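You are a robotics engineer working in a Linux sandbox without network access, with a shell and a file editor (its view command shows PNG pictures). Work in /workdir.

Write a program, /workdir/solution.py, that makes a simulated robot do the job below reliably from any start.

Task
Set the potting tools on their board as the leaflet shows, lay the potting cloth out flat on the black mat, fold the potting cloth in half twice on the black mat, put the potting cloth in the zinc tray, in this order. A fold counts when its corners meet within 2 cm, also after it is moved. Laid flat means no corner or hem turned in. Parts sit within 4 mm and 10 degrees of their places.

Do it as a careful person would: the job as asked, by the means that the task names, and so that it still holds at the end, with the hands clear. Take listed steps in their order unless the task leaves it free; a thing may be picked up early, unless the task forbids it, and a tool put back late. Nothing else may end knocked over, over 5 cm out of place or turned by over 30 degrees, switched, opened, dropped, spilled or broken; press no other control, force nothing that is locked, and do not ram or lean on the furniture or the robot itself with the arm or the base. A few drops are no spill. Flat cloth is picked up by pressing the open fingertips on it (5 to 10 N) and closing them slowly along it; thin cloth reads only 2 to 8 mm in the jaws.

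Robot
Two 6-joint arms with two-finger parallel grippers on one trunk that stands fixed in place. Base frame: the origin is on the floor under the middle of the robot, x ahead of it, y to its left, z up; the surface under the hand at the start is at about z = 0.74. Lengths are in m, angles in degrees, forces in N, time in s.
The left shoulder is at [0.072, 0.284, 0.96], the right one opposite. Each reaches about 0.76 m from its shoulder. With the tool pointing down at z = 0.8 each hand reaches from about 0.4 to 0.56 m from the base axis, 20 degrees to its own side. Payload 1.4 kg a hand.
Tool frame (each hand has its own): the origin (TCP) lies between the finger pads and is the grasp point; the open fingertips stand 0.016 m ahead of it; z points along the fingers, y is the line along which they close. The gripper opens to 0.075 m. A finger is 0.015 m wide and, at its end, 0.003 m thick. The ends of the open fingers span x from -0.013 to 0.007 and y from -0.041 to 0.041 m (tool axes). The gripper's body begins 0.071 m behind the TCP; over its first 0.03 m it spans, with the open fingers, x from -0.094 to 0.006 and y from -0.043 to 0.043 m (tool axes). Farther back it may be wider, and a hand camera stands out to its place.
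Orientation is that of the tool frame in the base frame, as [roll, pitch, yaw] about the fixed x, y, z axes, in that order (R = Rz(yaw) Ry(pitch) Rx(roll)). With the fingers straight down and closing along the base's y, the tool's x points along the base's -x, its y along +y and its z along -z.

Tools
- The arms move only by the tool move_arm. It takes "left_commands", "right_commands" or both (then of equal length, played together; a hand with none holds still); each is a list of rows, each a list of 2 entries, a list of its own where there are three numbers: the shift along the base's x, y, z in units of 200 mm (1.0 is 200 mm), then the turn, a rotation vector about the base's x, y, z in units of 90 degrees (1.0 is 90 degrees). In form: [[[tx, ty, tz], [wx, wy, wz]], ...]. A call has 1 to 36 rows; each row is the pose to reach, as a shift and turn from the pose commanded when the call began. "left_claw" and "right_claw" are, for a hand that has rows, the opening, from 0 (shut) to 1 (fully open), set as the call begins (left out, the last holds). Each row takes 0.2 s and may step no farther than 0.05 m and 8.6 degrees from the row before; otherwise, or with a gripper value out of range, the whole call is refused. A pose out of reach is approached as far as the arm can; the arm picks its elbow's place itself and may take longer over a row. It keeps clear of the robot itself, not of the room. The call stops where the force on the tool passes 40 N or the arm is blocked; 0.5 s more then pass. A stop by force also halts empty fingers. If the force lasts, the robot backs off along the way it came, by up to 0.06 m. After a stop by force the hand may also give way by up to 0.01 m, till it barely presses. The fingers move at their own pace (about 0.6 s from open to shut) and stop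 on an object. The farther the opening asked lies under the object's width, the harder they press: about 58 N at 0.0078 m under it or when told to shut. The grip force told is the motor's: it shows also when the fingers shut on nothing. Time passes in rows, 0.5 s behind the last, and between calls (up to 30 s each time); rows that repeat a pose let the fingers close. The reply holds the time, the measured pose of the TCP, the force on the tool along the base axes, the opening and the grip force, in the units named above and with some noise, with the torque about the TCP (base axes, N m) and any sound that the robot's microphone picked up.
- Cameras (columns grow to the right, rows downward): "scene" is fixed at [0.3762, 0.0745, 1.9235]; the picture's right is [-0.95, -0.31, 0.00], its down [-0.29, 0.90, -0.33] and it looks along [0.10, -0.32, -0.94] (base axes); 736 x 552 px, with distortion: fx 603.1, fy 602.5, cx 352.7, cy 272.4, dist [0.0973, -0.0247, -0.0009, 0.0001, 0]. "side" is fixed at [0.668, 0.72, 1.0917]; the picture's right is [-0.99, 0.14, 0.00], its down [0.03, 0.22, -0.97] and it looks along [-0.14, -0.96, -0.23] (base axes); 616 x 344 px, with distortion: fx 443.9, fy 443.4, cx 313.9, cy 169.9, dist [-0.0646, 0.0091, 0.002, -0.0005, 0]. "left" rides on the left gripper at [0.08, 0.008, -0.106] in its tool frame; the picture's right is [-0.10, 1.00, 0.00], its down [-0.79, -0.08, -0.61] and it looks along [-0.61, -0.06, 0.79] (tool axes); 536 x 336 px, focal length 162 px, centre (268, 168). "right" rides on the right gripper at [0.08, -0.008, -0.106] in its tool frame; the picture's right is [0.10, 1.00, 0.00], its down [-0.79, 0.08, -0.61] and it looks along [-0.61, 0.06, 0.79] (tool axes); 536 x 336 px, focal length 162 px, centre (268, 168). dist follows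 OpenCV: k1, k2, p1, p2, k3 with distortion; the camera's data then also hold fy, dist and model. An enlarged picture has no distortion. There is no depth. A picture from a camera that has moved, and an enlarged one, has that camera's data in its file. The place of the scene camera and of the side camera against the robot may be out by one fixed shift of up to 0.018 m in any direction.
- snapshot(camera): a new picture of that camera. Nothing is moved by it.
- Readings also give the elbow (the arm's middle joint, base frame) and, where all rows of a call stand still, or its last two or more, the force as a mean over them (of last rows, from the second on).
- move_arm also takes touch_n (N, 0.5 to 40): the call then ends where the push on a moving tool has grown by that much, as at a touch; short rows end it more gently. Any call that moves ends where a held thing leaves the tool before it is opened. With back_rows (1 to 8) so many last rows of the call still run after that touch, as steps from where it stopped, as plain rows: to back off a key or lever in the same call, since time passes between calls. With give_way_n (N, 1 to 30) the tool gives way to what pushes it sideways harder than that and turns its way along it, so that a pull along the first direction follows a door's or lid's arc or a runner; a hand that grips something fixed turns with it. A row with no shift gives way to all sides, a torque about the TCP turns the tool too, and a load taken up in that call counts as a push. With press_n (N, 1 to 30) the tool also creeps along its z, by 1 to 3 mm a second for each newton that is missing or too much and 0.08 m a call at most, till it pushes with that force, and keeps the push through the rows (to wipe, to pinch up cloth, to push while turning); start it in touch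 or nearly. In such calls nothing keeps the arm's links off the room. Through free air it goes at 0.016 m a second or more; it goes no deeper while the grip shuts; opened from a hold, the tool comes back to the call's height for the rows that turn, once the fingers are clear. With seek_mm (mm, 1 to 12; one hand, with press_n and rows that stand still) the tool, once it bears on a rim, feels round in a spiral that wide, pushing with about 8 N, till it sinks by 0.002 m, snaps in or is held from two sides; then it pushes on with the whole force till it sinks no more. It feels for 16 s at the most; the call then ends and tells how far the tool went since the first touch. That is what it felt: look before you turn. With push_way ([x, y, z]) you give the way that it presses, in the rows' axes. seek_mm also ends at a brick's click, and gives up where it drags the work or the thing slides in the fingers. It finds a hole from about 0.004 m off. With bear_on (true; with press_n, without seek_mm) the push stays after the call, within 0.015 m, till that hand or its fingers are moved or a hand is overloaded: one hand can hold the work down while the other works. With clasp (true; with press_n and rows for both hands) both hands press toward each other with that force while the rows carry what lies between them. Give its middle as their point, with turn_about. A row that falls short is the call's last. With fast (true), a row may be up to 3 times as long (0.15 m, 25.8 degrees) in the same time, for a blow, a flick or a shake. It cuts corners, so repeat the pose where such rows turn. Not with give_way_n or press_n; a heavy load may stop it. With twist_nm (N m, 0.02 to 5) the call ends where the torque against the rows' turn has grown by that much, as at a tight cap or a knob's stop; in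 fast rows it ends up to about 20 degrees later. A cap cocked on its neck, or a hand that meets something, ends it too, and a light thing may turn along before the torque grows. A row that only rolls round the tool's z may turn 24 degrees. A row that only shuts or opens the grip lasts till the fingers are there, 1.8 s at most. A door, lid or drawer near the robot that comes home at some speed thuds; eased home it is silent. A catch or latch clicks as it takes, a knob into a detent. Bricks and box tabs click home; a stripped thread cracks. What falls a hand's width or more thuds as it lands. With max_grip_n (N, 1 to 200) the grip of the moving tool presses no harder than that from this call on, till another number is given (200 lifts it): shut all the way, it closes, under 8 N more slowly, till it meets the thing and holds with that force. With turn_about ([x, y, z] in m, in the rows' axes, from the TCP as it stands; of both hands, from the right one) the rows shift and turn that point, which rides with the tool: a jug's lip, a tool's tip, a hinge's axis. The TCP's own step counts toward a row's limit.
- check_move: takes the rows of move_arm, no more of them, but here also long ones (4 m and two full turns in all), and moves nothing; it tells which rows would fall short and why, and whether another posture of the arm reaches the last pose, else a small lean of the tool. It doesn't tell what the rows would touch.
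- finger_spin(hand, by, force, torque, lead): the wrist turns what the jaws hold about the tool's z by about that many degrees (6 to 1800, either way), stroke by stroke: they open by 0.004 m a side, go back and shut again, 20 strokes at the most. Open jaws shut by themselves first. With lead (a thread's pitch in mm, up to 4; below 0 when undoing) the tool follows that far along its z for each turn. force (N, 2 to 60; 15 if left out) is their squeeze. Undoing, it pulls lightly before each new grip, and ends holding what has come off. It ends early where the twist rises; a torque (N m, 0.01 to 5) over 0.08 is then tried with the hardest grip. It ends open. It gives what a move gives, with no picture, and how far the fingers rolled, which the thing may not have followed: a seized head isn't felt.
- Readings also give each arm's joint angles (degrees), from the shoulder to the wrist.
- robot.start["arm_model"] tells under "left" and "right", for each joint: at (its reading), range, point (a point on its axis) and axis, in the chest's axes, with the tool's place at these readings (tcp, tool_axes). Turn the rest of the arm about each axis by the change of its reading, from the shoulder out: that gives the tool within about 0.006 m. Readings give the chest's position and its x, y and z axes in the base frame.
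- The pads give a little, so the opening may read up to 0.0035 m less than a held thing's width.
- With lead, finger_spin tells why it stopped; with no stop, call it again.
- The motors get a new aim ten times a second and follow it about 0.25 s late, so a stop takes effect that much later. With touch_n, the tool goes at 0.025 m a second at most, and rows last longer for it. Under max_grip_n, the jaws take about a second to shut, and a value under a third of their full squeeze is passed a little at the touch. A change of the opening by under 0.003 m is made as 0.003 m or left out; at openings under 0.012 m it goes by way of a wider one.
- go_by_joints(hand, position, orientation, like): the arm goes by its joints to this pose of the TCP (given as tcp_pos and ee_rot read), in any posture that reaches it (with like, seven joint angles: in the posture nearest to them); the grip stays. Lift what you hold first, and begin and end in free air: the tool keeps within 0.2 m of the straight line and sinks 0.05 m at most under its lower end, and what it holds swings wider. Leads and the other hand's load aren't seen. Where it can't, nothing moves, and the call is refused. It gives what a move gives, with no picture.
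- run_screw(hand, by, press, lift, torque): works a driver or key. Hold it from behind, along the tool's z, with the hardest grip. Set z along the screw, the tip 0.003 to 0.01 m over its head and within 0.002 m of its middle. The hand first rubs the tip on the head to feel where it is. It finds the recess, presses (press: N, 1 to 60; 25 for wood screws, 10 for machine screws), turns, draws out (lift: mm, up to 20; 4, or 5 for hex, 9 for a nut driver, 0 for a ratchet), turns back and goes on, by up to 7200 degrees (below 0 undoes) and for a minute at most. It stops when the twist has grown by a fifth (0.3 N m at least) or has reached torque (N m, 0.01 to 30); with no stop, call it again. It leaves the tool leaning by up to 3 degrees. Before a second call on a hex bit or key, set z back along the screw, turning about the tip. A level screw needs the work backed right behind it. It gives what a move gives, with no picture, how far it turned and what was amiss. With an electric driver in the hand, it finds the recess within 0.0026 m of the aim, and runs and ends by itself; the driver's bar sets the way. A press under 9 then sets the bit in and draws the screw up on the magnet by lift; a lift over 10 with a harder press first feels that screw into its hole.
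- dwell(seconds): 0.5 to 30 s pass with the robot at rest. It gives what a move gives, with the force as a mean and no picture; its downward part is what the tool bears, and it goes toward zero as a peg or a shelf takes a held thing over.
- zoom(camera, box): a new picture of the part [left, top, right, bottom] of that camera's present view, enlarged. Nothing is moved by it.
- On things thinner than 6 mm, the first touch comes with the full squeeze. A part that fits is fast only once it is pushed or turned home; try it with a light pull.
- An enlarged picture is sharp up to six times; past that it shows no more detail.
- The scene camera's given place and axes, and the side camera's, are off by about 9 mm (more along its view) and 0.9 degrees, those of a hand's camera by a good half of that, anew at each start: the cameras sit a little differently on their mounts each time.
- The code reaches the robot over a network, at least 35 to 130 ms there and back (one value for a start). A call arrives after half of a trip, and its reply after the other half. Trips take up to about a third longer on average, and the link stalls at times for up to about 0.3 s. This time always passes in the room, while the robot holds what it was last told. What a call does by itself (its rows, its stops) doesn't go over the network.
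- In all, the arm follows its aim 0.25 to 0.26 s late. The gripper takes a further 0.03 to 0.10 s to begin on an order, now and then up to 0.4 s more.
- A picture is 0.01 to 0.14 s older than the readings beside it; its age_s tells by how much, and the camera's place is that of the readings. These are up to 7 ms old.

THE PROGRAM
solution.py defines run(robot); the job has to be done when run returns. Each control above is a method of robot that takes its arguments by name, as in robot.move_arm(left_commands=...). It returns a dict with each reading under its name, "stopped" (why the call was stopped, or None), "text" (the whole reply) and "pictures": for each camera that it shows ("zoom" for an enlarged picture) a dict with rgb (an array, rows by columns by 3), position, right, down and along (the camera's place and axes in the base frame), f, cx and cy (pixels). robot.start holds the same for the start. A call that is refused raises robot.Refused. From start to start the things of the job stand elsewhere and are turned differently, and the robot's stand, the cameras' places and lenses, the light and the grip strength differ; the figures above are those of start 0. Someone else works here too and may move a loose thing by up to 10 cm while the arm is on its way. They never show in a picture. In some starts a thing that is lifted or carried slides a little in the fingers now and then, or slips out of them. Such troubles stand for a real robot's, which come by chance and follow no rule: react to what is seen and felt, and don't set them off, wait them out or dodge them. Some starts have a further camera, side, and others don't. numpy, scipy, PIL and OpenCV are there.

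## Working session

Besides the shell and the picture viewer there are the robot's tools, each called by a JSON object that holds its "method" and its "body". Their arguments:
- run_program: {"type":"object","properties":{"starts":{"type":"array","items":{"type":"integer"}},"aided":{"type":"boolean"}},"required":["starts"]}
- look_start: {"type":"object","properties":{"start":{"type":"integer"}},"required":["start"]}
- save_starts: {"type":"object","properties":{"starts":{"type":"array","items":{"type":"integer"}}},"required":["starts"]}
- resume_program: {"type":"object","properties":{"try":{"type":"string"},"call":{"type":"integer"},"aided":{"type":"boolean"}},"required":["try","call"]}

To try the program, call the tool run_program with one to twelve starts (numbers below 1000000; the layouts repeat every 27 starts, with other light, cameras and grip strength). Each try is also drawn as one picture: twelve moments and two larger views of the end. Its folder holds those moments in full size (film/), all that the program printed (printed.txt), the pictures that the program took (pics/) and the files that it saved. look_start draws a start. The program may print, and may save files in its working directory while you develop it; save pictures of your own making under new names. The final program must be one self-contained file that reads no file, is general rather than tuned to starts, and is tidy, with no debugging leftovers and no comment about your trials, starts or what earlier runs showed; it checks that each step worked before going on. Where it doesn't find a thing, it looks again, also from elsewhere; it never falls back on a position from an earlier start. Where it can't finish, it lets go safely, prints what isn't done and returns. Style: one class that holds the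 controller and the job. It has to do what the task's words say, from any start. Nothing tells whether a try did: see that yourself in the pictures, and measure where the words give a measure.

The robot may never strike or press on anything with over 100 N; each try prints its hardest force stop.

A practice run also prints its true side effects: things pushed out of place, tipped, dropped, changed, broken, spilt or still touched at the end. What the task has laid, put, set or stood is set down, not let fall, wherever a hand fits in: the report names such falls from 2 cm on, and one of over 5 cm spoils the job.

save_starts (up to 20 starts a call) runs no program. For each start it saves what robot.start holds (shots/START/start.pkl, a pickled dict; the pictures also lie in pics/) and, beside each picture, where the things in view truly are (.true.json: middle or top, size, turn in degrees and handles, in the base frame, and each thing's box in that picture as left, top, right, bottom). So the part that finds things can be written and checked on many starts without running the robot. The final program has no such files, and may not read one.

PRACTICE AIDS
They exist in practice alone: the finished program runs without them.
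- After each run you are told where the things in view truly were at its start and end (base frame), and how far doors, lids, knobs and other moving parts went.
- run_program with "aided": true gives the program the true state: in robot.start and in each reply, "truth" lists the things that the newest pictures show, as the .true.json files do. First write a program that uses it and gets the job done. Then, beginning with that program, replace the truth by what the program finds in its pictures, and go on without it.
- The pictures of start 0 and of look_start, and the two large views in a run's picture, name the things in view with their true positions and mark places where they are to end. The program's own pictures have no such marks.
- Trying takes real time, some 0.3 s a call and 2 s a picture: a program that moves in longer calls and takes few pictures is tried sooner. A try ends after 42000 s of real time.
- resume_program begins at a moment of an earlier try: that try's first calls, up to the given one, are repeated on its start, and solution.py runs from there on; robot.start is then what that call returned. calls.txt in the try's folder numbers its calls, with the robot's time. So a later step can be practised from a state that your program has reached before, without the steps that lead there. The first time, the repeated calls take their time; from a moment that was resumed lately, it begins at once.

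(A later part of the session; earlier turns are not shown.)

View /workdir/tmp/m.png

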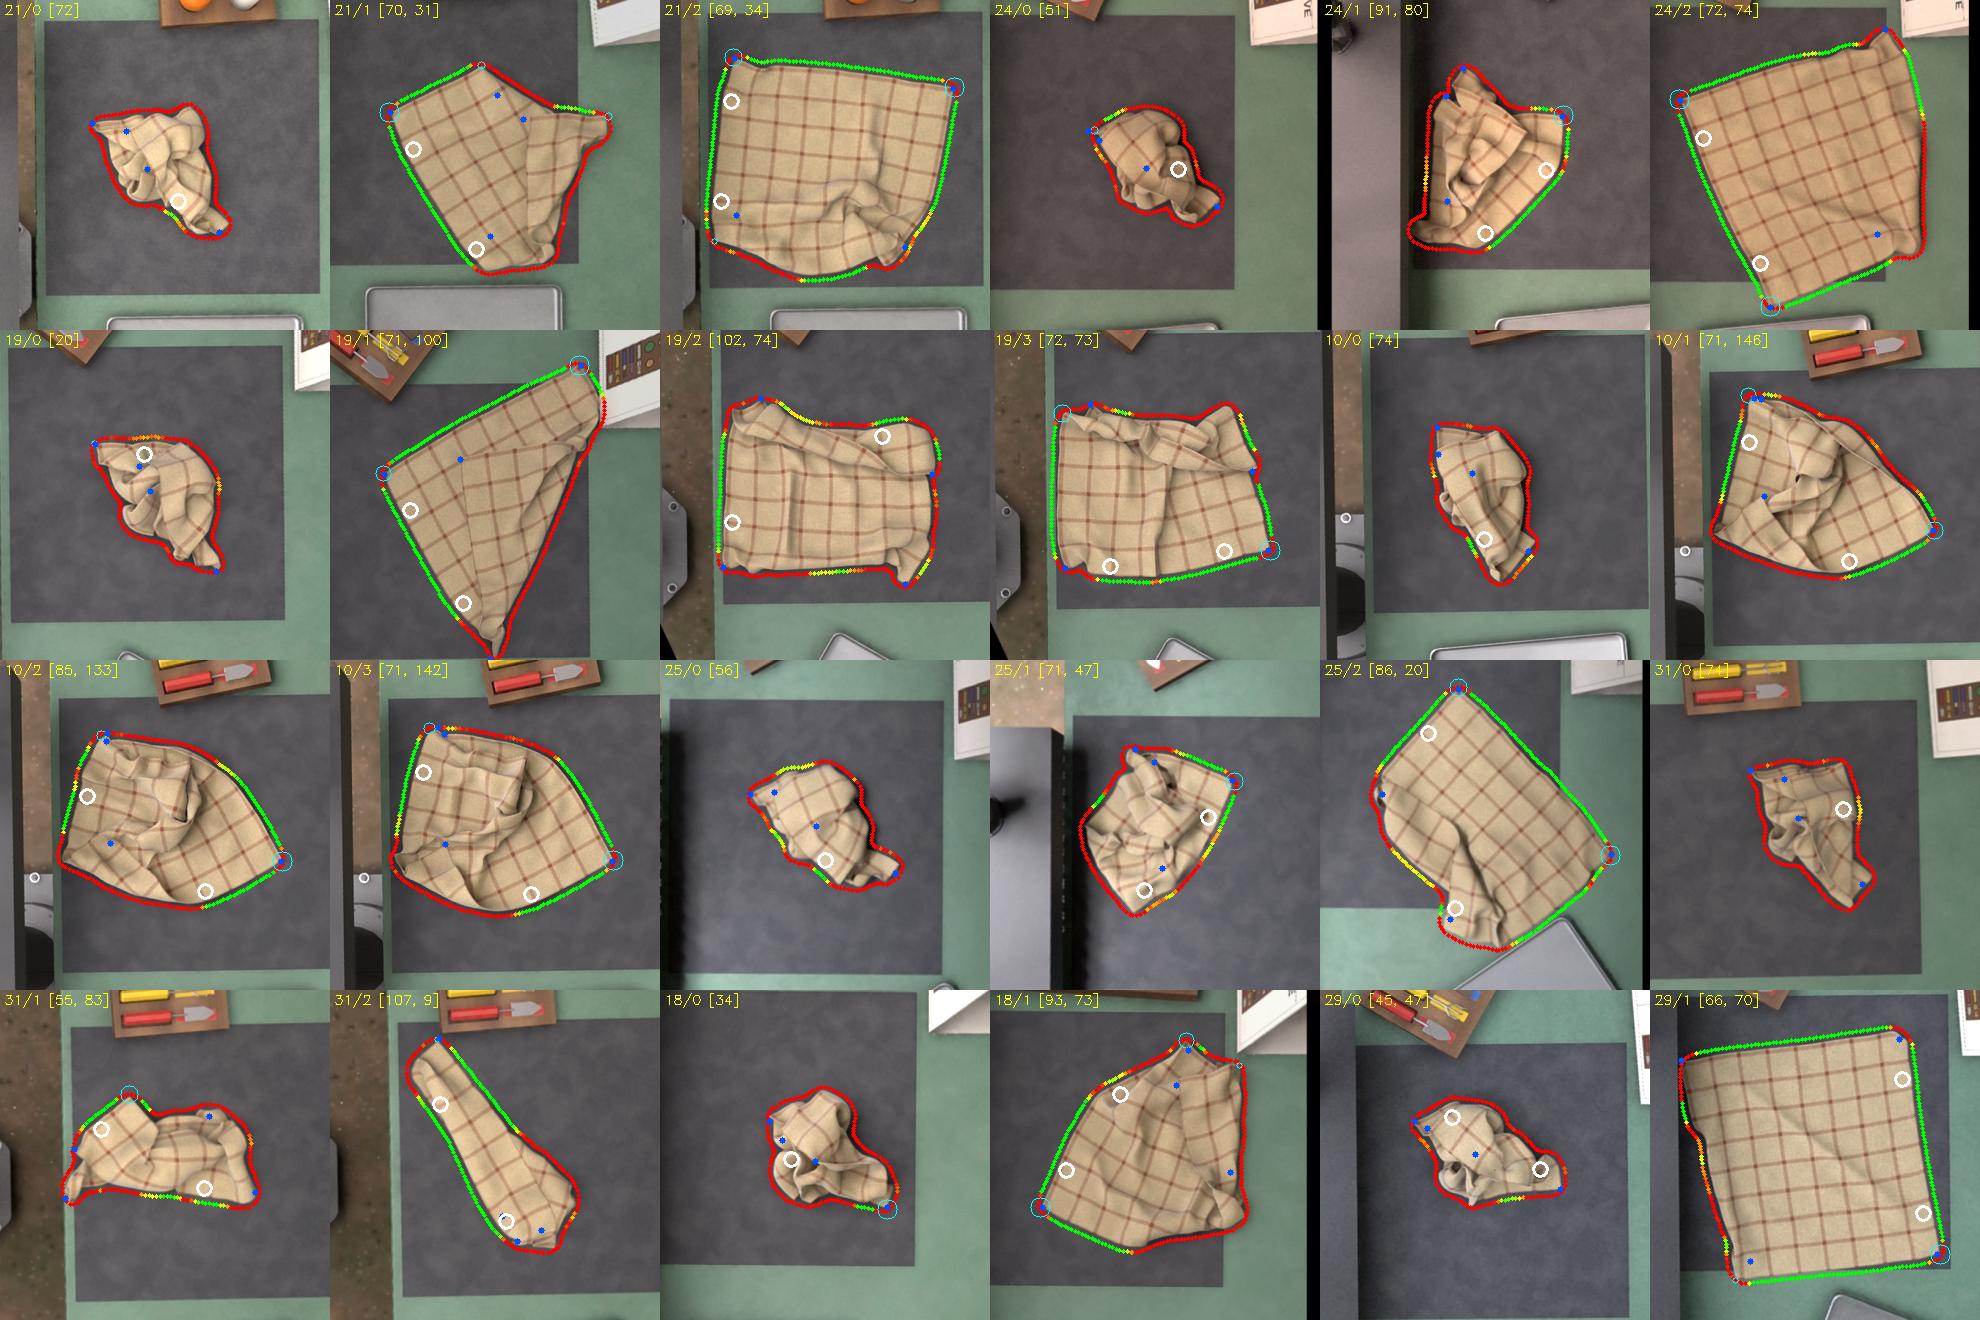

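```bash
cd /workdir && cat > tmp/e2.py <<'E'
exec(open('ed.py').read())
f='src/e_cloth_vision.py'
sub(f,'''def edge_spots(view):''','''def tucked_corners(view, edge, along):
    """Where the hems that run from a corner in sight must end, if they are folded under where the outline turns."""
    tips = []
    for corner, s in itertools.product([c for c in view.corners if c.own > 0.5], (1, -1)):
        walk = (np.linalg.norm(edge - corner.tip, axis=1).argmin() + s * np.arange(75)) % len(edge)
        turned = np.flatnonzero(s * (across(along[walk[12:52]]) * along[walk[20:60]]).sum(1) > 0.5)
        if len(turned):
            k = turned[0] + 20
            hem, fold = s * along[walk[k - 8]], along[walk[k + 8]]
            tips.append(edge[walk[k]] + (CLOTH_SIDE - 0.02 - k * SPOT_STEP) * (2 * (hem @ fold) * fold - hem))
    return tips


def edge_spots(view):''')
between(f,"    risk = np.max([max(c.own","    seen = plan_sample",'''    risks = [(c.tip, max(c.own, 0.6 * c.pointed), CORNER_ROOM) for c in view.corners] + [(p, 0.5, 0.06) for p in tucked_corners(view, smooth, along)]
    risk = np.max([rate * np.clip((room - np.linalg.norm(points - tip, axis=1)) / 0.025, 0, 1) for tip, rate, room in risks] + [0 * hem], 0)
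''')
sub(f,"CORNER_ROOM = 0.07\n","CORNER_ROOM = 0.072\n")
f='src/p_cloth.py'
sub(f,"            if score[i, k] < -1:\n","            if score[i, k] < (2 if view.share < HEAP_SHARE else -1):\n")
sub(f,'''        hand, rated = max(zip(HANDS, (left, right)), key=lambda r: r[1].max())
''','''        core = view.origin + PLAN_STEP * np.array(cv2.minMaxLoc(view.depth)[3])
        tail = spots.edge[np.linalg.norm(spots.edge - core, axis=1).argmax()]
        by_tail = 1.5 * np.exp(-((np.linalg.norm(spots.points - tail, axis=1) - CORNER_ROOM - 0.005) / 0.02) ** 2)
        hand, rated = max(zip(HANDS, (left + by_tail, right + by_tail)), key=lambda r: r[1].max())
''')
sub(f,"or else the best spot for one hand.","or else one spot, by the heap's longest tail.")
sub(f,"grips = (failed < 3 and self.choose_grips(view, trailing, rng, 0.05 + 0.15 * failed)) or self.single_grip(view, rng)","grips = self.choose_grips(view, trailing, rng, 0.03 + 0.25 * failed, failed < 3)")
sub('src/e_cloth_vision.py',"FLAT_FLAW, STROKE_LAG = 0.007, 0.004","FLAT_FLAW, STROKE_LAG, HEAP_SHARE = 0.007, 0.004, 0.22")
E
python tmp/e2.py && python t72.py "[(21,range(3)),(24,range(3)),(19,range(4)),(10,range(4)),(25,range(3)),(31,range(3)),(18,range(2)),(29,range(2))]" | cut -c1-90; cat > t73.py <<'E'
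exec(open('vl.py').read())
import glob
E=[]
for f in sorted(glob.glob('runs/0*/v_*_round.pkl')):
    V=vload(f)
    if not V.share: continue
    S=edge_spots(V)
    for p in tucked_corners(V,S.edge,S.along): E.append(np.linalg.norm(V.C[:,:2]+V.off-p,axis=1).min())
print(len(E),np.round(np.percentile(E,[10,25,50,75,90])*1e3))
E
python t73.py
```

```text
21 0 0.6s [78]
21 1 0.8s [70, 44]    pair score 3.26 worth 1.00 0.86 sure 1.0 run 0.162 len 0.160 [0.0, 0
21 2 0.9s [74, 27]    pair score 2.84 worth 1.00 0.00 sure 1.0 run 0.198 len 0.193 [0.2, 0
24 0 0.7s [53]
24 1 0.8s [91, 80]    pair score 2.99 worth 1.00 1.00 sure 1.0 run 0.150 len 0.143 [0.0, 0
24 2 0.8s [72, 74]    pair score 4.12 worth 1.00 1.00 sure 1.0 run 0.228 len 0.225 [0.0, 0
19 0 0.6s [85]
19 1 0.7s [71, 100]    pair score 3.71 worth 1.00 1.00 sure 1.0 run 0.180 len 0.177 [0.0, 
19 2 0.8s [102, 74]    pair score 2.54 worth 1.00 1.00 sure 0.0 run 0.450 len 0.283 [0.0, 
19 3 0.8s [72, 73]    pair score 3.54 worth 1.00 1.00 sure 1.0 run 0.198 len 0.188 [0.8, 0
10 0 0.5s [78]
10 1 0.6s [66, 146]    pair score 1.72 worth 0.68 0.57 sure 0.0 run 0.408 len 0.258 [0.1, 
10 2 0.7s [72, 110]    pair score 2.20 worth 1.00 1.00 sure 0.0 run 0.378 len 0.254 [0.2, 
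10 3 0.7s [71, 142]    pair score 2.49 worth 1.00 1.00 sure 0.0 run 0.420 len 0.267 [0.1, 
25 0 0.4s [80]
25 1 0.6s [65, 47]    pair score 0.28 worth 0.60 -0.58 sure 0.0 run 0.180 len 0.165 [0.0, 
25 2 0.6s [86, 20]    pair score 2.21 worth 1.00 0.51 sure 0.0 run 0.372 len 0.289 [0.0, 0
31 0 0.3s [70]
31 1 0.6s [55, 83]    pair score 2.21 worth 1.00 1.00 sure 0.0 run 0.390 len 0.194 [0.0, 0
31 2 0.6s [107, 9]    pair score 4.05 worth 1.00 1.00 sure 1.0 run 0.222 len 0.219 [0.0, 0
18 0 0.4s [59]
18 1 0.7s [76, 73]    pair score 2.40 worth 0.36 1.00 sure 0.5 run 0.186 len 0.167 [0.0, 0
29 0 0.5s [77]
29 1 1.0s [71, 76]    pair score 3.97 worth 1.00 1.00 sure 1.0 run 0.210 len 0.210 [0.0, 0
250 [ 14.  22.  37.  74. 123.]
```

```bash
cd /workdir && cat > t74.py <<'E'
exec(open('vl.py').read())
import glob
def log(*a): pass
TC=tucked_corners;R=[]
for s in (21,24,19,10,25,31,18,29):
    j=job(sorted(glob.glob('runs/045_start%d/ck_*.pkl'%s),key=lambda f:int(f.split('_')[-1][:-4]))[0]);j.heap=[]
    for f in sorted(glob.glob('runs/045_start%d/v_*_round.pkl'%s))[1:12]:
        V=vload(f);r=[]
        for tucked_corners in (TC,lambda *a:[]):
            g=j.choose_grips(V,None,np.random.default_rng(0),.03) or {}
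            r+=[min([np.linalg.norm(V.C[:,:2]+V.off-x.point,axis=1).min() for x in g.values()]+[1]),len(g)==2 and g['left'].shared]
        R.append(r)
R=np.array(R,float);print(len(R),[(R[:,[0,2]]<d).mean(0).round(2) for d in (.025,.035,.05)],R[:,[1,3]].mean(0))
E
python t74.py
```

```text
62 [array([0.06, 0.08]), array([0.1 , 0.15]), array([0.19, 0.27])] [0.6452 0.6774]
```

```bash
cd /workdir && cat src/m_room.py; cat exp/q6.py
```

```text
    # ------------------------------------------------------------ making room on the mat

    def intrusion(self, T, half):
        """How far the board or the tray, at this pose, reaches onto the mat from its side."""
        P = apply(inverse(self.table_frame()) @ T, box_outline((0, 0), half, 0.005)[0])
        return MAT_HALF[1] - (np.sign(P[:, 1].mean()) * P[np.abs(P[:, 0]) < MAT_HALF[0] - 0.01, 1]).min(initial=1)

    def off_table(self, T, half):
        """How far the board or the tray, at this pose, is from standing safely on the table, in sight and clear of the leaflet."""
        x, y, _ = apply(inverse(self.table_frame()), T[:3, 3])
        outline, scene = apply(T, box_outline((0, 0), half, 0.02)[0]), moved_camera(self.scene, self.scene_pose)
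        leaflet = distance_to(self.furniture()["leaflet"][0], outline).min()
        return max(0.0, -0.15 - x, abs(y) - 0.6, 0.01 - leaflet) + 0.1 * max(0.85 - in_view(scene, project(scene, outline)).mean(), 0)

    def haul(self, hand, start, by):
        """Moves the tool on against a load, with the motors leading by as much as the joints trail; tells whether it got there."""
        lead, count = np.zeros(6), math.ceil(norm(by) / 0.012)
        for s in np.minimum(np.arange(1, count + 4) / count, 1):
            goal = shifted(start, s * np.asarray(by))
            q = self.angles_for(hand, goal)[0]
            stopped, miss = self.play({hand: [q + lead]}), norm(pose_change(self.where(hand), goal)[0])
            if stopped or miss > 0.04 or (s == 1 and miss < 0.003):
                break
            lead += 0.7 * (q - self.motor_angles(hand) - self.errors[hand][6:12] * self.sense[hand])
        log('   haul', hand, np.round(np.asarray(by) * 1e3), 'miss %.1f' % (miss * 1e3), np.degrees(lead).round(1), self.reading[hand + '_ft_force'])  # DEV
        return miss < 0.006

    def plan_shove(self, by, aside=0.0):
        """How shut fingers push the board by a shift, along a line through its middle or a little aside of that."""
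        way, best = unit(by), NS(cost=math.inf, by=by)
        local = way @ self.board[:3, :2]
        k = np.argmax(np.abs(local) / BOARD_HALF)
        normal, depth = self.board[:3, k] * np.sign(local[k]), BOARD_HALF[k] / abs(local[k])
        if abs(local[k]) < 0.88 or abs(aside - depth * local[1 - k]) > BOARD_HALF[1 - k] - 0.025:
            return best
        point, balls = lift_to(self.board[:3, 3] - depth * way + aside * self.board[:3, 1 - k], MAT_Z + 0.006), hand_balls(0.0)
        for hand in HANDS:
            T = tip_poses(turn(heading(point - SHOULDER[hand]) * UP) @ STANCES, point)
            T = T[T[:, 2, 2] < -0.55]
            centres = placed(T, balls[:, :3]) - point
            ahead = np.where(centres[..., 2] + point[2] < BOARD_Z + 0.4 * balls[:, 3], centres @ normal + balls[:, 3], -1)
            contact = centres[np.arange(len(T)), ahead.argmax(1)] + balls[ahead.argmax(1), 3:] * normal
            T[:, :2, 3] -= (contact + SHOVE_RUN * way)[:, :2]
            slack, room = self.pose_quality(hand, np.concatenate([T, pose(p=0.06 * UP) @ T, pose(p=SHOVE_RUN * way) @ T]), 0.0,
                                            ("table", "board", "heap", OTHER[hand]))
            slack = np.minimum(slack.reshape(3, -1).min(0), self.angles_for(hand, pose(p=by + 0.02 * way) @ T)[1])
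            room = room.reshape(3, -1).min(0)
            cost = (1 + T[:, 2, 2] + 40 * ahead.max(1) + 4 * np.maximum(0.25 - slack, 0) + 60 * np.maximum(0.03 - room, 0)
                    + 3 * (1 - abs(local[k])) + 60 * abs(aside) + 50 * ((slack < 0.04) | (room < 0.012)))
            if cost.min() < best.cost:
                best = NS(cost=float(cost.min()), hand=hand, pose=T[cost.argmin()], by=by, act=self.shove)
        return best

    def shove(self, plan):
        hand = plan.hand
        self.travel(hand, shifted(plan.pose, 0.07 * UP), 0.0, still=3)
        fit = self.fit_board(self.picture("scene"), self.board)
        log('   shove', hand, np.round(plan.by * 1e3), 'cost %.1f' % plan.cost, 'lean %.0f' % np.degrees(np.arccos(-plan.pose[2, 2])), 'share %.2f' % fit.share, fit.good)  # DEV
        if fit.share > 0.5 and not self.follow({hand: [plan.pose]}, 0.015):
            self.haul(hand, plan.pose, plan.by + SHOVE_RUN * unit(plan.by))
            self.regain_aim(hand)
        back = shifted(self.where(hand), -0.012 * unit(plan.by))
        self.follow({hand: [back, shifted(back, 0.07 * UP)]}, 0.02, still=0)
        self.park()
        self.track_furniture(self.picture("scene"), ours=True)

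    def tug(self, hand, T, by, width, lift):
        """Grips a rim or a rib of about this width at a tool pose, lifts it a little and draws it by a shift."""
        if not self.follow({hand: [T]}, 0.012, free=bool(lift)):
            self.settle(hand, T, 0.002, 2)
            self.work_jaws([hand], 0, 2, max_grip_n=45)
            log('   rim', self.gap(hand), np.round((self.where(hand) - T)[:3, 3] * 1e3, 1))  # DEV
            if 0.25 * width < self.gap(hand) < width + 0.004:
                start = self.where(hand)
                if lift:
                    self.haul(hand, start, lift * UP)
                self.haul(hand, shifted(start, lift * UP), by)
                self.follow({hand: [shifted(self.where(hand), -lift * UP)]}, 0.005, free=False)
        self.work_jaws([hand], RIM_GAP)
        self.follow({hand: self.eased(hand, np.array([shifted(self.where(hand), z * UP) for z in (0.025, 0.07)]))}, 0.025, still=0)

    def plan_pull(self, by):
        """How a hand takes the empty board by the rib between its first two slots and draws it, slots first, by a shift."""
        T = tip_poses(np.array([hand_axes(heading(self.board[:, 0]), lean) for lean in np.radians(np.arange(20, 47, 2))]), apply(self.board, RIB))
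        plans = []
        for hand in HANDS:
            slack, room = np.reshape(self.pose_quality(hand, np.concatenate([T, pose(p=by) @ T]), RIM_GAP, ("board", OTHER[hand])), (2, 2, -1)).min(1)
            cost = 1 + T[:, 2, 2] + 4 * np.maximum(0.3 - slack, 0) + 50 * ((slack < 0.04) | (room < 0.008))
            plans.append(NS(cost=float(cost.min()), hand=hand, pose=T[cost.argmin()], by=by, act=self.pull))
        return min(plans, key=lambda plan: plan.cost)

    def pull(self, plan):
        hand, neighbour = plan.hand, KIT[4]
        self.travel(hand, self.hover_over(hand, plan.pose), RIM_GAP, still=0)
        self.follow({hand: [plan.pose @ STAND_OFF]}, 0.03, still=3)
        seat = self.look_at_seat(hand, neighbour)
        log('   pull', hand, np.round(plan.by * 1e3), 'cost %.1f' % plan.cost, 'lean %.0f' % np.degrees(np.arccos(-plan.pose[2, 2])))  # DEV
        if seat is not None:
            self.tug(hand, seat @ inverse(self.board @ neighbour.seat) @ plan.pose, plan.by, RIB_WIDTH, 0.0)
        self.park()
        self.track_furniture(self.picture("scene"), ours=True)

    def plan_board_return(self):
        """The easiest push that brings the board back to about where it stood."""
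        back = self.strayed("board")
        ends = [0.028 * np.r_[direction(heading(back) + a), 0] for a in np.radians(np.arange(105, 256, 25))]
        for asides in ((0.0,), (0.0, 0.025, -0.025)):
            plan = min((self.plan_shove(back + end, aside) for end in ends for aside in asides), key=lambda p: p.cost + 5 * norm(p.by))
            if plan.cost < 2:
                break
        return plan

    def plan_board_aside(self):
        """The best move of the empty board off the mat and within reach: a short one, or one that can be undone when it is full."""
        board, poses, options = self.board, self.poses, []

        def out_of_reach(T):
            seats = np.array([(T @ item.seat)[:3, 3] for item in KIT])
            reach = np.linalg.norm((seats - SHOULDER["left"])[:, :2], axis=1) - [0.62 if item.upright else 0.65 for item in KIT]
            return max(*reach, 0.08 - distance_to(solid(pose(p=PLATFORM[0]), PLATFORM[1] + UP), seats).min(), 0)

        def unfit(T):
            return 30 * max(self.intrusion(T, BOARD_HALF) - 0.015, 0) + 100 * self.off_table(T, BOARD_HALF) + 60 * out_of_reach(T)

        ways = [(heading(self.table_frame()[:, 1]) + a, self.plan_shove) for a in np.radians(np.arange(-60, 61, 7.5))]
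        if out_of_reach(board) > 0.045:
            ways += [(heading(-board[:, 0]) + a, self.plan_pull) for a in (-0.2, 0.0, 0.2)]
        for (way, planner), length in itertools.product(ways, np.arange(0.018, 0.16, 0.0075)):
            by = length * np.r_[direction(way), 0]
            far = norm((shifted(board, by) - self.homes["board"])[:2, 3]) > STRAY
            if not far or self.intrusion(shifted(board, by), BOARD_HALF) > 0.008 or planner == self.plan_pull:
                options.append((unfit(shifted(board, by)) + 4 * length + 0.3 * far, far, by, planner))
        for _, far, by, planner in sorted((o for o in options if o[0] < unfit(board) - 0.2), key=lambda o: o[0]):
            plan = planner(by)
            if plan.cost < 50 and far:
                self.board = shifted(board, by + 0.01 * unit(by))
                self.poses = {item.name: self.board @ item.seat for item in KIT}
                plan.cost += 50 * (self.plan_board_return().cost > (49 if planner == self.plan_pull else 1.9))
                self.board, self.poses = board, poses
            if plan.cost < 50:
                return plan
        return None

    def clear_board(self):
        for _ in range(3):
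            plan = self.plan_board_aside()
            if plan is None:
                break
            plan.act(plan)

    def drag_tray(self, by):
        """Takes the tray by the rim that faces the mat, lifts that over the mat's edge and draws the tray by a shift."""
        options = []
        for hand, (k, sign), aside in itertools.product(HANDS, itertools.product((0, 1), (1, -1)), (0, 0.03, -0.03, 0.07, -0.07)):
            normal = sign * self.tray[:3, k]
            if normal @ self.table_frame()[:3, 1] > 0.45:
                point = self.tray[:3, 3] + normal * (TRAY_HALF[k] - 0.002) + aside * self.tray[:3, 1 - k]
                T, cost = self.pinch_options(hand, point, heading(normal), RIM_GAP, 0.0, [pose(p=by)], TRAY_Z + 0.003)
                options.append((cost.min() + 12 * abs(aside) + 6 * (1 - abs(normal @ unit(by))), hand, T[cost.argmin()]))
        cost, hand, T = min(options, key=lambda o: o[0])
        log('   drag tray', hand, np.round(by * 1e3), 'cost %.1f' % cost)  # DEV
        if cost < 50:
            self.travel(hand, shifted(T, 0.06 * UP), RIM_GAP, still=3)
            if norm((find_tray(self.picture("scene"), self.tray)[0] - self.tray)[:2, 3]) < 0.02:
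                self.tug(hand, T, by, 0.004, 0.008)
        self.park()
        self.track_furniture(self.picture("scene"), ours=True)

    def clear_tray(self):
        """Draws the empty tray away until the cloth has room between it and the board."""
        F = self.table_frame()
        for _ in range(3):
            wanted = min(-0.015, 0.02 - self.intrusion(self.board, BOARD_HALF) - 0.03)
            if self.intrusion(self.tray, TRAY_HALF) < wanted + 0.025:
                break
            shifts = [length * sign * self.tray[:3, k] for k, sign in itertools.product((0, 1), (1, -1)) for length in np.arange(0.02, 0.2, 0.01)
                      if sign * self.tray[:3, k] @ F[:3, 1] < -0.45]
            self.drag_tray(min(shifts, key=lambda by: 5 * max(self.intrusion(shifted(self.tray, by), TRAY_HALF) - wanted, 0)
                               + norm(by) + 20 * self.off_table(shifted(self.tray, by), TRAY_HALF)))

    def strayed(self, name):
        return (self.homes[name] - getattr(self, name))[:3, 3] * [1, 1, 0]

    def return_furniture(self):
        """Puts tray and board back where they stood; tells whether both are there."""
        for _ in range(4):
            if norm(self.strayed("tray")) > STRAY - 0.012:
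                self.drag_tray(self.strayed("tray"))
        for _ in range(5):
            plan = norm(self.strayed("board")) > STRAY + 0.004 and self.plan_board_return()
            if plan and plan.cost < 50:
                self.shove(plan)
        return max(norm(self.strayed(name)) for name in self.homes) < 0.05
C=[(-.22,.18),(-.14,.15),(-.105,.129),(-.065,.094),(-.02,.035),(0,.012)]
def run(robot):
    j=restore(robot)
    guarded(body,j);times(j)
def body(j):
    v,st=j.arrange_strip(j.stage[1]);j.stage=('strip',st.facing);m=(st.corners[0]+st.corners[1])/2;u=unit(st.corners[1]-st.corners[0])
    sidepic(j,'before',np.r_[m,MAT_Z],.1)
    for a in (-.141,-.047,.047,.141):
        p=m+a*u-.016*st.facing;h,T,c=nearest_hand(j,p,heading(u),.045);log('iron',h,c)
        if c<50:
            j.park([OTHER[h]]);j.travel(h,shifted(T,.04*UP),.045,still=0);j.touch_down({h:T},.045,9);j.follow({h:[shifted(j.where(h),.04*UP)]},.02,still=0)
    j.park();sidepic(j,'after',np.r_[m,MAT_Z],.1)
    s=Lay(j,lambda way:5*way[0])
    j.pinch(s.at,FOLD_GAP,.012,.004);s.rel('lift')
    if min(map(j.gap,HANDS))<.003: return
    s.go([((s.g.middle-s.end)@s.p.way,.22,0,(s.g.middle-s.end)@s.g.u)])
    for t,dz in ((45,0),(0,0),(70,0)):
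        n='t%d/%d'%(t,dz*1e3)
        if not s.go([(-.1,.21,t),(-.24,.2,t)]): continue
        if s.rel(n+' hang')[:,0].max()>100: return
        s.pic(n)
        s.go([(a,z+dz,t) for a,z in C[:4]]);s.rel(n+' mid');s.pic(n)
        s.go([(a,z,min(t,45)) for a,z in C[4:]]);s.rel(n+' END')
    j.release_crease(HANDS);v=folded_view(j,'fold2')
```

```bash
cd /workdir && cat src/g_arms.py
```

```text
class PottingJob:
    """Drives the two arms through the whole job."""

    def __init__(self, robot):
        self.robot = robot
        self.reading = robot.start
        self.errors = {h: np.zeros(len(ERROR_SPREAD)) for h in HANDS}
        self.band = {h: np.tile(FRICTION_BAND, (2, 1)) for h in HANDS}
        self.aim = {h: self.motor_angles(h) for h in HANDS}
        self.sense = {h: np.zeros(6) for h in HANDS}
        self.aim_lost = dict.fromkeys(HANDS, True)
        self.gains = {name: colour_gain(p["rgb"]) for name, p in robot.start["pictures"].items()}
        self.scene, self.scene_pose = camera_of(robot.start["pictures"]["scene"]), None
        self.mat = self.board = self.tray = None
        self.poses, self.rolls, self.handled, self.seated, self.decoys = {}, {}, set(), set(), []
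        self.ground, self.heap, self.homes = None, [], {}

    # ------------------------------------------------------------ moving

    def motor_angles(self, hand):
        return solve_arm(hand, read_pose(self.reading, hand))[0]

    def where(self, hand):
        return true_pose(hand, self.errors[hand], self.motor_angles(hand), self.sense[hand])

    def gap(self, hand):
        return self.reading[hand + "_finger_gap"]

    def angles_for(self, hand, T):
        """Motor angles that put the tool at these true poses, backlash aside, and their slack."""
        q, slack = solve_arm(hand, pose(p=-self.errors[hand][16:19]) @ T)
        q = q - joint_errors(self.errors[hand], q, 0.0)
        return q, np.minimum(slack + 0.07 * (slack > 0), np.minimum(q - JOINT_LOW, JOINT_HIGH - q).min(-1))

    def aims_along(self, hand, path):
        """Motor aims that lead each joint along a path through its friction band and backlash."""
        anchor, sense = self.motor_angles(hand), self.sense[hand].copy()
        play = self.errors[hand][6:12]
        lag = self.aim[hand] - anchor
        anchor = anchor + play * sense
        aims, senses = [], []
        for q in path:
            moving = np.abs(q - anchor) > 0.0015
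            way = np.sign(q - anchor)
            band = np.where(way > 0, *self.band[hand]) * friction_load(q)
            stuck = np.clip(lag * way, band, 1.6 * band) if len(path) == 1 else band
            lag, sense, anchor = np.where(moving, way * stuck, lag), np.where(moving, way, sense), np.where(moving, q, anchor)
            aims.append(np.clip(anchor - play * sense + lag, JOINT_LOW, JOINT_HIGH))
            senses.append(sense)
        return aims, senses

    def regain_aim(self, hand):
        """Aims the motors where they stand: a stop or a pressing move leaves their aim unknown."""
        self.aim[hand], self.aim_lost[hand] = self.motor_angles(hand), False
        try:
            self.reading = self.robot.go_by_joints(hand=hand, position=self.reading[hand + "_tcp_pos"], like=self.reading[hand + "_joint angles"],
                                                   orientation=self.reading[hand + "_ee_rot"])
        except self.robot.Refused:
            self.aim_lost[hand] = True

    def next_rows(self, goals, stretch):
        """Takes as many motor aims off the list as make one call; gives the rows and the last aims."""
        last = {h: self.aim[h] for h in goals[0]}
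        origins = {h: tool_pose(h, q) for h, q in last.items()}
        rows, before = {h: [] for h in last}, {h: np.zeros((2, 3)) for h in last}
        for _ in range(36):
            for parts in itertools.count(1):
                aims = {h: q + (goals[0][h] - q) / parts for h, q in last.items()}
                row = {h: pose_change(origins[h], tool_pose(h, q)) for h, q in aims.items()}
                if all((np.linalg.norm(row[h] - before[h], axis=1) <= stretch * ROW_LIMITS).all() for h in last):
                    break
            last, before = aims, row
            for h in last:
                rows[h].append((row[h] / ROW_UNITS[:, None]).tolist())
            if parts == 1:
                goals.pop(0)
            if not goals or max(norm(r[1]) for r in row.values()) > 2.4:
                break
        return rows, last

    def play(self, paths, claws=None, still=1, free=False, **options):
        """Runs joint paths of one or both hands together; returns why it was stopped, or None."""
        for h in paths:
            if self.aim_lost[h] and "press_n" not in options:
                self.regain_aim(h)
        plans = {h: self.aims_along(h, p) for h, p in paths.items()}
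        goals = [{h: plans[h][0][min(i, len(p) - 1)] for h, p in paths.items()} for i in range(max(map(len, paths.values())) + still)]
        start, stopped = {h: self.motor_angles(h) for h in paths}, None
        while goals and not stopped:
            rows, aims = self.next_rows(goals, 3 if options.get("fast") else 1)
            call = {h + "_commands": r for h, r in rows.items()}
            call.update({h + "_claw": float(np.clip(gap / FULL_GAP, 0, 1)) for h, gap in (claws or {}).items()})
            self.reading, claws = self.robot.move_arm(**call, **options), None
            self.aim.update(aims)
            stopped = self.reading["stopped"] or ("blocked" if shortfall(self.reading) > 0.03 else None)
        for h in paths:
            q, sense = self.motor_angles(h), plans[h][1][-1]
            self.aim_lost[h] = bool(stopped or "press_n" in options or self.aim_lost[h])
            moved = np.abs(q - start[h]) > 0.003
            self.sense[h] = np.where(moved, np.sign(q - start[h]) if stopped else sense, self.sense[h])
            if free and still and not self.aim_lost[h]:
                self.learn_friction(h, [start[h], *paths[h]], sense)
        return stopped

    def learn_friction(self, hand, path, sense):
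        """Follows how far each joint trails its aim, up and down, after it has moved slowly through free air."""
        q = self.motor_angles(hand)
        slow = ((q - path[0]) * sense > 0.006) & (np.abs(path[-1] - path[-2]) < 0.06)
        seen = np.clip((self.aim[hand] - q) * sense / friction_load(q), 0.2 * FRICTION_BAND, 2.2 * FRICTION_BAND)
        self.band[hand] += 0.25 * np.array([slow & (sense > 0), slow & (sense < 0)]) * (seen - self.band[hand])

    def line(self, hand, goal, step=0.04, start=None):
        """Joint path of a straight move, one entry for each 0.2 s."""
        start = self.where(hand) if start is None else start
        count = math.ceil(max(norm(goal[:3, 3] - start[:3, 3]) / step, norm(turn_of(inverse(start) @ goal)) / 0.13, 1e-9))
        return list(self.angles_for(hand, np.array([blend(start, goal, (i + 1) / count) for i in range(count)]))[0])

    def swing(self, hand, goal, start=None):
        """Joint path with all joints turning evenly to these motor angles."""
        start = self.motor_angles(hand) if start is None else start
        poses = [tool_pose(hand, start + (goal - start) * s) for s in np.linspace(0, 1, 9)]
        steps = [inverse(A) @ B for A, B in zip(poses, poses[1:])]
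        count = math.ceil(8 * max(max(norm(S[:3, 3]) / 0.045, norm(turn_of(S)) / 0.136) for S in steps) + 1e-9)
        return [start + (goal - start) * (i + 1) / count for i in range(count)]

    def settle(self, hand, goal, within=0.0012, tries=4):
        """Nudges the tool until it rests at a pose, its height less strictly."""
        for _ in range(tries):
            shift, twist = pose_change(self.where(hand), goal)
            if (norm(shift * [1, 1, 0.4]) < within and norm(twist) < 0.02) or self.play({hand: [self.angles_for(hand, goal)[0]]}):
                break

    # ------------------------------------------------------------ looking

    def picture(self, name, box=None):
        """A developed picture with the camera at its best known pose and the robot blanked out."""
        if box is None:
            cam = camera_of(self.robot.snapshot(camera=name)["pictures"][name])
            if self.gains.get(name) is None:
                self.gains[name] = colour_gain(cam.rgb)
        else:
            cam = camera_of(self.robot.zoom(camera=name, box=[int(round(b)) for b in box])["pictures"]["zoom"])
        if name in HANDS:
            cam.angles, cam.sense = solve_arm(name, cam.T @ inverse(MOUNT[name]))[0], self.sense[name].copy()
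            cam.T = true_pose(name, self.errors[name], cam.angles, cam.sense) @ true_mount(name, self.errors[name])
        elif self.scene_pose is not None:
            cam.T = self.scene_pose
        gain = self.gains[name]
        return cover(develop(cam, np.ones(3) if gain is None else gain), self.robot_mask(cam, name))

    def pixels_of(self, name, points):
        """Where points would show in a camera's whole picture, and that picture's size."""
        if name in HANDS:
            return project(NS(T=self.where(name) @ true_mount(name, self.errors[name]), **HAND_LENS), points), 2 * HAND_LENS["c"] + 1
        return project(moved_camera(self.scene, self.scene_pose), points), np.array(self.scene.rgb.shape[1::-1])

    def zoom_on(self, name, points):
        """An enlarged picture that holds these points."""
        pixels, size = self.pixels_of(name, np.reshape(points, (-1, 3)))
        return self.picture(name, [*np.clip(pixels.min(0), 0, size - 30), *np.clip(pixels.max(0), 30, size)])

    def lookouts(self):
        """Takes each hand in turn to places high over the table and yields it there, for a look from elsewhere."""
        for hand in HANDS:
            for q in self.calibration_poses(hand, 3):
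                self.play({hand: self.way_to(hand, q)}, still=3, free=True)
                yield hand
            self.park()

    def robot_mask(self, cam, name):
        mask = np.zeros(cam.rgb.shape[:2], np.uint8)
        paint_hull(mask, cam, box_corners(*PLATFORM))
        for hand in HANDS:
            T = cam.T @ inverse(true_mount(hand, self.errors[hand])) if hand == name else self.where(hand)
            for block in hand_blocks(self.gap(hand)):
                paint_hull(mask, cam, apply(T, block))
            if hand != name:
                joints = np.vstack([SHOULDER[hand] - 0.08 * UP, arm_joints(hand, self.motor_angles(hand))])
                for a, b in zip(joints, joints[1:]):
                    paint_hull(mask, cam, np.vstack([box_corners(a, 0.035), box_corners(b, 0.035)]))
        return cv2.dilate(mask, np.ones((5, 5), np.uint8))

    def survey(self):
        """Finds mat, board and tray in the scene camera and fits that camera's pose to them; tells whether it could."""
        cam = self.picture("scene")
        mat, board = find_mat(cam)[0], find_board(cam)[0]
        if mat is None or board is None:
            return False

        def views(v):
            c, b = moved_camera(cam, nudged(cam.T, v)), slid(board, v[9:])
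            return [(c, slid(mat, v[6:9]), MAT_EDGES, None), (c, b, lambda: board_edges(c, b), None)]

        fit = fit_outlines(views, [0.015] * 3 + [0.012] * 3 + [0.02, 0.02, 0.05] * 2, (8, 5, 3, 2))
        self.scene_pose, self.mat, self.board = nudged(cam.T, fit.v), slid(mat, fit.v[6:9]), slid(board, fit.v[9:])
        self.tray = find_tray(moved_camera(cam, self.scene_pose))[0]
        log('survey %.2f' % fit.share)  # DEV
        return self.tray is not None and fit.share > 0.3

    def sight_landmarks(self, hand, cam, reaches):
        """Fits the pose of a hand's camera to the mat and the board."""
        T = true_pose(hand, self.errors[hand], cam.angles, cam.sense) @ true_mount(hand, self.errors[hand])

        def views(v):
            c = moved_camera(cam, nudged(T, v))
            return [(c, self.mat, MAT_EDGES, None), (c, self.board, lambda: board_edges(c, self.board), None)]

        fit = fit_outlines(views, np.repeat([0.06, 0.02], 3), reaches)
        return NS(hand=hand, angles=cam.angles, sense=cam.sense, covariance=fit.covariance, from_mat=inverse(self.mat) @ nudged(T, fit.v))

    def calibration_poses(self, hand, count):
        """Well spread postures, high over the table, from which the hand camera sees the mat's edges."""
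        rng = np.random.default_rng(0)
        rim = apply(self.mat, MAT_EDGES[0].points[::6])
        options = []
        for _ in range(1500):
            p = np.r_[self.mat[:2, 3] + rng.uniform(-0.42, 0.42, 2), rng.uniform(0.94, 1.02)]
            out = heading(p - SHOULDER[hand])
            T = pose(hand_axes(out + rng.uniform(-1.6, 1.6), rng.uniform(0, 0.7), out + rng.uniform(-1.2, 1.2)), p)
            q, slack = solve_arm(hand, T)
            if slack < 0.1 or p[0] < 0.27 or SIDE[hand] * p[1] < -0.2 or abs(out) > 1.3 or not self.clear_of_leaflet(p, 0.14):
                continue
            v = apply(inverse(T @ MOUNT[hand]), rim)
            n = v[:, :2] / np.maximum(v[:, 2:], 1e-3)
            seen = (np.abs(n[:, 0]) < 1.6) & (np.abs(n[:, 1]) < 1.0) & ((n[:, 1] < -0.1) | (np.abs(n[:, 0]) > 0.8))
            options.append((seen.mean(), q))
        options = np.array([q for _, q in sorted(options, key=lambda o: -o[0])[:max(3 * count, len(options) // 2)]])
        chosen, scale = [options[0]], np.array([1.5, 1.5, 1.0, 1.0, 1.5, 0.6])
        while len(chosen) < count:
            chosen.append(options[np.min([np.linalg.norm((options - c) * scale, axis=1) for c in chosen], 0).argmax()])
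        route = [min(chosen, key=lambda q: q[0])]
        while len(route) < count:
            route.append(min((q for q in chosen if not any(q is r for r in route)), key=lambda q: np.abs(q - route[-1]).max()))
        return route

    def clear_of_leaflet(self, p, margin):
        return True if self.board is None else (apply(inverse(self.table_frame()), p)[0] < 0.27 - margin + 0.05)

    def table_frame(self):
        """The mat's pose turned so that its x points from the robot toward the back of the table."""
        across = unit(self.board[:2, 3] - self.tray[:2, 3])
        yaw = heading(self.mat[:, 0])
        yaw += round(wrap(heading(across) - math.pi / 2 - yaw) / (math.pi / 2)) * math.pi / 2
        return flat_pose(*self.mat[:3, 3], yaw)

    def fit_arms(self, sightings, tips):
        """Fits both arms' errors and the place of the surveyed table to the hand cameras' poses and fingertip pixels."""
        size = len(ERROR_SPREAD)
        spread = np.r_[ERROR_SPREAD, ERROR_SPREAD, 0.025, 0.025, 0.02]
        noise = np.diag([0.004 ** 2] * 3 + [0.001 ** 2] * 3)
        whiten = [np.linalg.inv(np.linalg.cholesky(s.covariance + noise)) for s in sightings]

        def misses(w):
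            errors, mat = dict(zip(HANDS, (w * spread)[:-3].reshape(2, size))), slid(self.mat, (w * spread)[-3:])
            mounts = {h: true_mount(h, errors[h]) for h in HANDS}
            out = [(project(NS(T=mounts[h], **HAND_LENS), TIP_CORNERS) - tips[h]).ravel() / 0.3 for h in HANDS]
            for s, W in zip(sightings, whiten):
                model = true_pose(s.hand, errors[s.hand], s.angles, s.sense) @ mounts[s.hand]
                out.append(W @ pose_change(mat @ s.from_mat, model)[::-1].ravel())
            return np.concatenate([w] + [miss / (1 + miss @ miss / 40) ** 0.35 for miss in out])

        start = np.r_[self.errors["left"], self.errors["right"], 0, 0, 0] / spread
        result = optimize.least_squares(misses, start, method="lm", xtol=1e-4, ftol=1e-4)
        v = result.x * spread
        move = slid(self.mat, v[-3:]) @ inverse(self.mat)
        self.errors = dict(zip(HANDS, v[:-3].reshape(2, size)))
        self.scene_pose, self.mat, self.board, self.tray = (move @ T for T in (self.scene_pose, self.mat, self.board, self.tray))
        self.tip_miss = result.fun[len(spread):len(spread) + 8] * 0.3  # DEV
        return np.linalg.norm(result.fun[len(spread) + 8:].reshape(-1, 6), axis=1)

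    def calibrate(self):
        """Each hand looks at the table from several postures; that gives its arm's errors and the scene camera's."""
        views = {hand: [] for hand in HANDS}
        for hand in HANDS:
            for q in self.calibration_poses(hand, 9):
                self.play({hand: self.swing(hand, q)}, still=4, free=True)
                views[hand].append(self.picture(hand))
            self.park([hand])
            self.gains[hand] = np.median([g for g in (colour_gain(cam.rgb) for cam in views[hand]) if g is not None], 0)
            for cam in views[hand]:
                cover(develop(cam, self.gains[hand]), cam.covered)
        tips = {hand: fingertip_pixels(hand, views[hand]) for hand in HANDS}
        for reaches in ((30, 20, 12, 7, 4, 2), (8, 4, 2)):
            sightings = [self.sight_landmarks(hand, cam, reaches) for hand in HANDS for cam in views[hand]]
            misses = self.fit_arms(sightings, tips)
        log('calib %.1f' % misses.max())  # DEV
```

```bash
cd /workdir && ls runs/045_start31/pics | head -24 | tr '\n' ' '; cat runs/045_start31/pics/003_left.json 2>/dev/null | head -c 600; echo; grep -n "def fingertip_pixels" -A28 src/*.py; grep -n "ERROR_SPREAD =" -B2 -A32 src/c_body.py; grep -n "def fit_outlines" -A40 src/b_vision.py
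```

```text
000_left.json 000_left.png 000_right.json 000_right.png 000_scene.json 000_scene.png 000_side.json 000_side.png 005_scene.json 005_scene.png 007_left.json 007_left.png 010_left.json 010_left.png 012_left.json 012_left.png 015_left.json 015_left.png 017_left.json 017_left.png 020_left.json 020_left.png 022_left.json 022_left.png 
src/c_body.py:51:def fingertip_pixels(hand, pictures):
src/c_body.py-52-    """Where the open fingertips show in a hand's camera: they alone stay dark in all of its pictures."""
src/c_body.py-53-    brightest, found = np.max([p.rgb for p in pictures], 0).mean(2).astype(np.float32), []
src/c_body.py-54-    for x, y in project(NS(T=MOUNT[hand], **HAND_LENS), TIP_CORNERS).astype(int) - 20:
src/c_body.py-55-        patch = cv2.resize(brightest[y:y + 48, x:x + 40], None, fx=5, fy=5, interpolation=cv2.INTER_CUBIC)
src/c_body.py-56-        dark = np.percentile(patch[-60:], 15)
src/c_body.py-57-        labels = ndimage.label(ndimage.binary_opening(patch < dark + 22, iterations=3))[0]
src/c_body.py-58-        core = labels == 1 + np.bincount(labels[-5], minlength=2)[1:].argmax()
src/c_body.py-59-        light = np.maximum(ndimage.grey_dilation(ndimage.grey_opening(patch, 15), 17), dark + 44)
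src/c_body.py-60-        rows, columns = np.nonzero(ndimage.binary_dilation(core, iterations=5) & (patch < (dark + light) / 2))
src/c_body.py-61-        top = (columns[rows < rows.min() + 5].mean(), rows.min()) if len(rows) else (0, 0)
src/c_body.py-62-        found.append(np.add(top, 0.5) / 5 - 0.5 + [x, y])
src/c_body.py-63-    return np.array(found)
src/c_body.py-64-
src/c_body.py-65-
src/c_body.py-66-def friction_load(q):
src/c_body.py-67-    """The shoulder's friction grows with the arm's reach; factors on FRICTION_BAND."""
src/c_body.py-68-    reach = UPPER_ARM * math.sin(q[1]) + 0.5 * FOREARM * math.sin(q[1] + q[2] - FOREARM_SET)
src/c_body.py-69-    return np.array([1, 0.3 + 2.5 * abs(reach), 1, 1, 1, 1])
src/c_body.py-70-
src/c_body.py-71-
src/c_body.py-72-def box_corners(middle, half):
src/c_body.py-73-    return np.asarray(middle) + np.array(list(itertools.product((-1, 1), repeat=3))) * half
src/c_body.py-74-
src/c_body.py-75-
src/c_body.py-76-def paint_hull(mask, cam, points):
src/c_body.py-77-    """Paints the convex hull of the points that lie in front of the camera."""
src/c_body.py-78-    points = points[(points - cam.T[:3, 3]) @ cam.T[:3, 2] > 0.008]
src/c_body.py-79-    if len(points) > 2:
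22-HAND_LENS = {"f": np.array([162.0, 162.0]), "c": np.array([267.5, 167.5]), "dist": np.zeros(5)}
23-# Spreads of an arm's errors: joint zeros, backlash, sag of joints 2 to 5, its foot, and its camera's turn and shift.
24:ERROR_SPREAD = np.concatenate([np.radians([2.0] * 6), np.radians([0.1, 0.1, 0.1, 0.25, 0.25, 0.4]),
25-                               np.radians([2.0, 2.0, 5.0, 4.0]), [0.012, 0.012, 0.008], np.radians([0.6] * 3), [0.004] * 3])
26-FRICTION_BAND = np.radians([0.38, 1.35, 0.85, 0.65, 0.64, 0.58])
27-
28-
29-def joint_errors(errors, q, sense):
30-    """True less read joint angles; sense is the way each joint last moved."""
31-    pitch = q[..., 1] + q[..., 2] + q[..., 3]
32-    hand = 0.14 * np.sin(pitch)
33-    fore = hand + FOREARM * np.sin(q[..., 1] + q[..., 2] - FOREARM_SET)
34-    zero = np.zeros_like(hand)
35-    levers = np.stack([zero, fore + UPPER_ARM * np.sin(q[..., 1]) - 0.35, fore - 0.25, hand, 0.07 * np.cos(q[..., 4]), zero], -1)
36-    return errors[:6] + errors[6:12] * sense + np.r_[0, errors[12:16], 0] * levers
37-
38-
39-def true_pose(hand, errors, q, sense):
40-    return shifted(tool_pose(hand, q + joint_errors(errors, q, sense)), errors[16:19])
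41-
42-
43-def true_mount(hand, errors):
44-    return nudged(MOUNT[hand], errors[19:25])
45-
46-
47-# The corners of the open fingertips that a hand's camera sees farthest out.
48-TIP_CORNERS = np.array([[0.0062, s * (FULL_GAP / 2 + 0.0015), TIP - 0.0006] for s in (-1, 1)])
49-
50-
51-def fingertip_pixels(hand, pictures):
52-    """Where the open fingertips show in a hand's camera: they alone stay dark in all of its pictures."""
53-    brightest, found = np.max([p.rgb for p in pictures], 0).mean(2).astype(np.float32), []
54-    for x, y in project(NS(T=MOUNT[hand], **HAND_LENS), TIP_CORNERS).astype(int) - 20:
55-        patch = cv2.resize(brightest[y:y + 48, x:x + 40], None, fx=5, fy=5, interpolation=cv2.INTER_CUBIC)
56-        dark = np.percentile(patch[-60:], 15)
132:def fit_outlines(views, spread, reaches, start=None, tolerance=1.0):
133-    """Fits parameters with a normal prior of this spread; views(v) lists (camera, pose, edges, hidden) to be matched."""
134-    spread = np.asarray(spread, float)
135-    v = np.zeros(len(spread)) if start is None else np.asarray(start, float) / spread
136-    for reach in reaches:
137-        traces = [trace(cam, T, edges() if callable(edges) else edges, reach, hidden)
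138-                  for cam, T, edges, hidden in views(v * spread)]
139-        scale = max(reach / 4, 0.5 * tolerance)
140-
141-        def misses(w):
142-            return np.concatenate([((project(cam, apply(T, t.points)) - t.pixels) * t.normals).sum(1)
143-                                   for (cam, T, _, _), t in zip(views(w * spread), traces)])
144-
145-        for _ in range(4):
146-            miss = misses(v)
147-            J = np.stack([(misses(v + 1e-3 * d) - miss) / 1e-3 for d in np.eye(len(v))], 1)
148-            weight = 1 / (1 + (miss / scale) ** 2) / (3 * scale) ** 2
149-            information = (J.T * weight) @ J + np.eye(len(v))
150-            v = v - np.linalg.solve(information, (J.T * weight) @ miss + v)
151-    good = np.abs(misses(v)) < tolerance
152-    return NS(v=v * spread, good=int(good.sum()), share=good.sum() / max(1, sum(t.tried for t in traces)),
153-              covariance=np.linalg.inv(information) * np.outer(spread, spread))
154-
155-
156-def nudged(T, v):
157-    """A pose turned about its own origin by v[:3] and shifted by v[3:], both along the outer axes."""
158-    return pose(turn(v[:3]) @ T[:3, :3], T[:3, 3] + v[3:6])
159-
160-
161-def slid(T, v):
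162-    return nudged(T, np.array([0, 0, v[2], v[0], v[1], 0]))
163-
164-
165-def pattern_scores(cam, pattern, poses):
166-    """How well a pattern of (points, colour, weight) shows at each of the poses (n x 4 x 4)."""
167-    total = np.zeros(len(poses))
168-    for points, colour, weight in pattern:
169-        image = likeness(cam, colour)
170-        for i in range(0, len(poses), 8000):
171-            T = poses[i:i + 8000]
172-            P = points @ T[:, :3, :3].transpose(0, 2, 1) + T[:, None, :3, 3]
```

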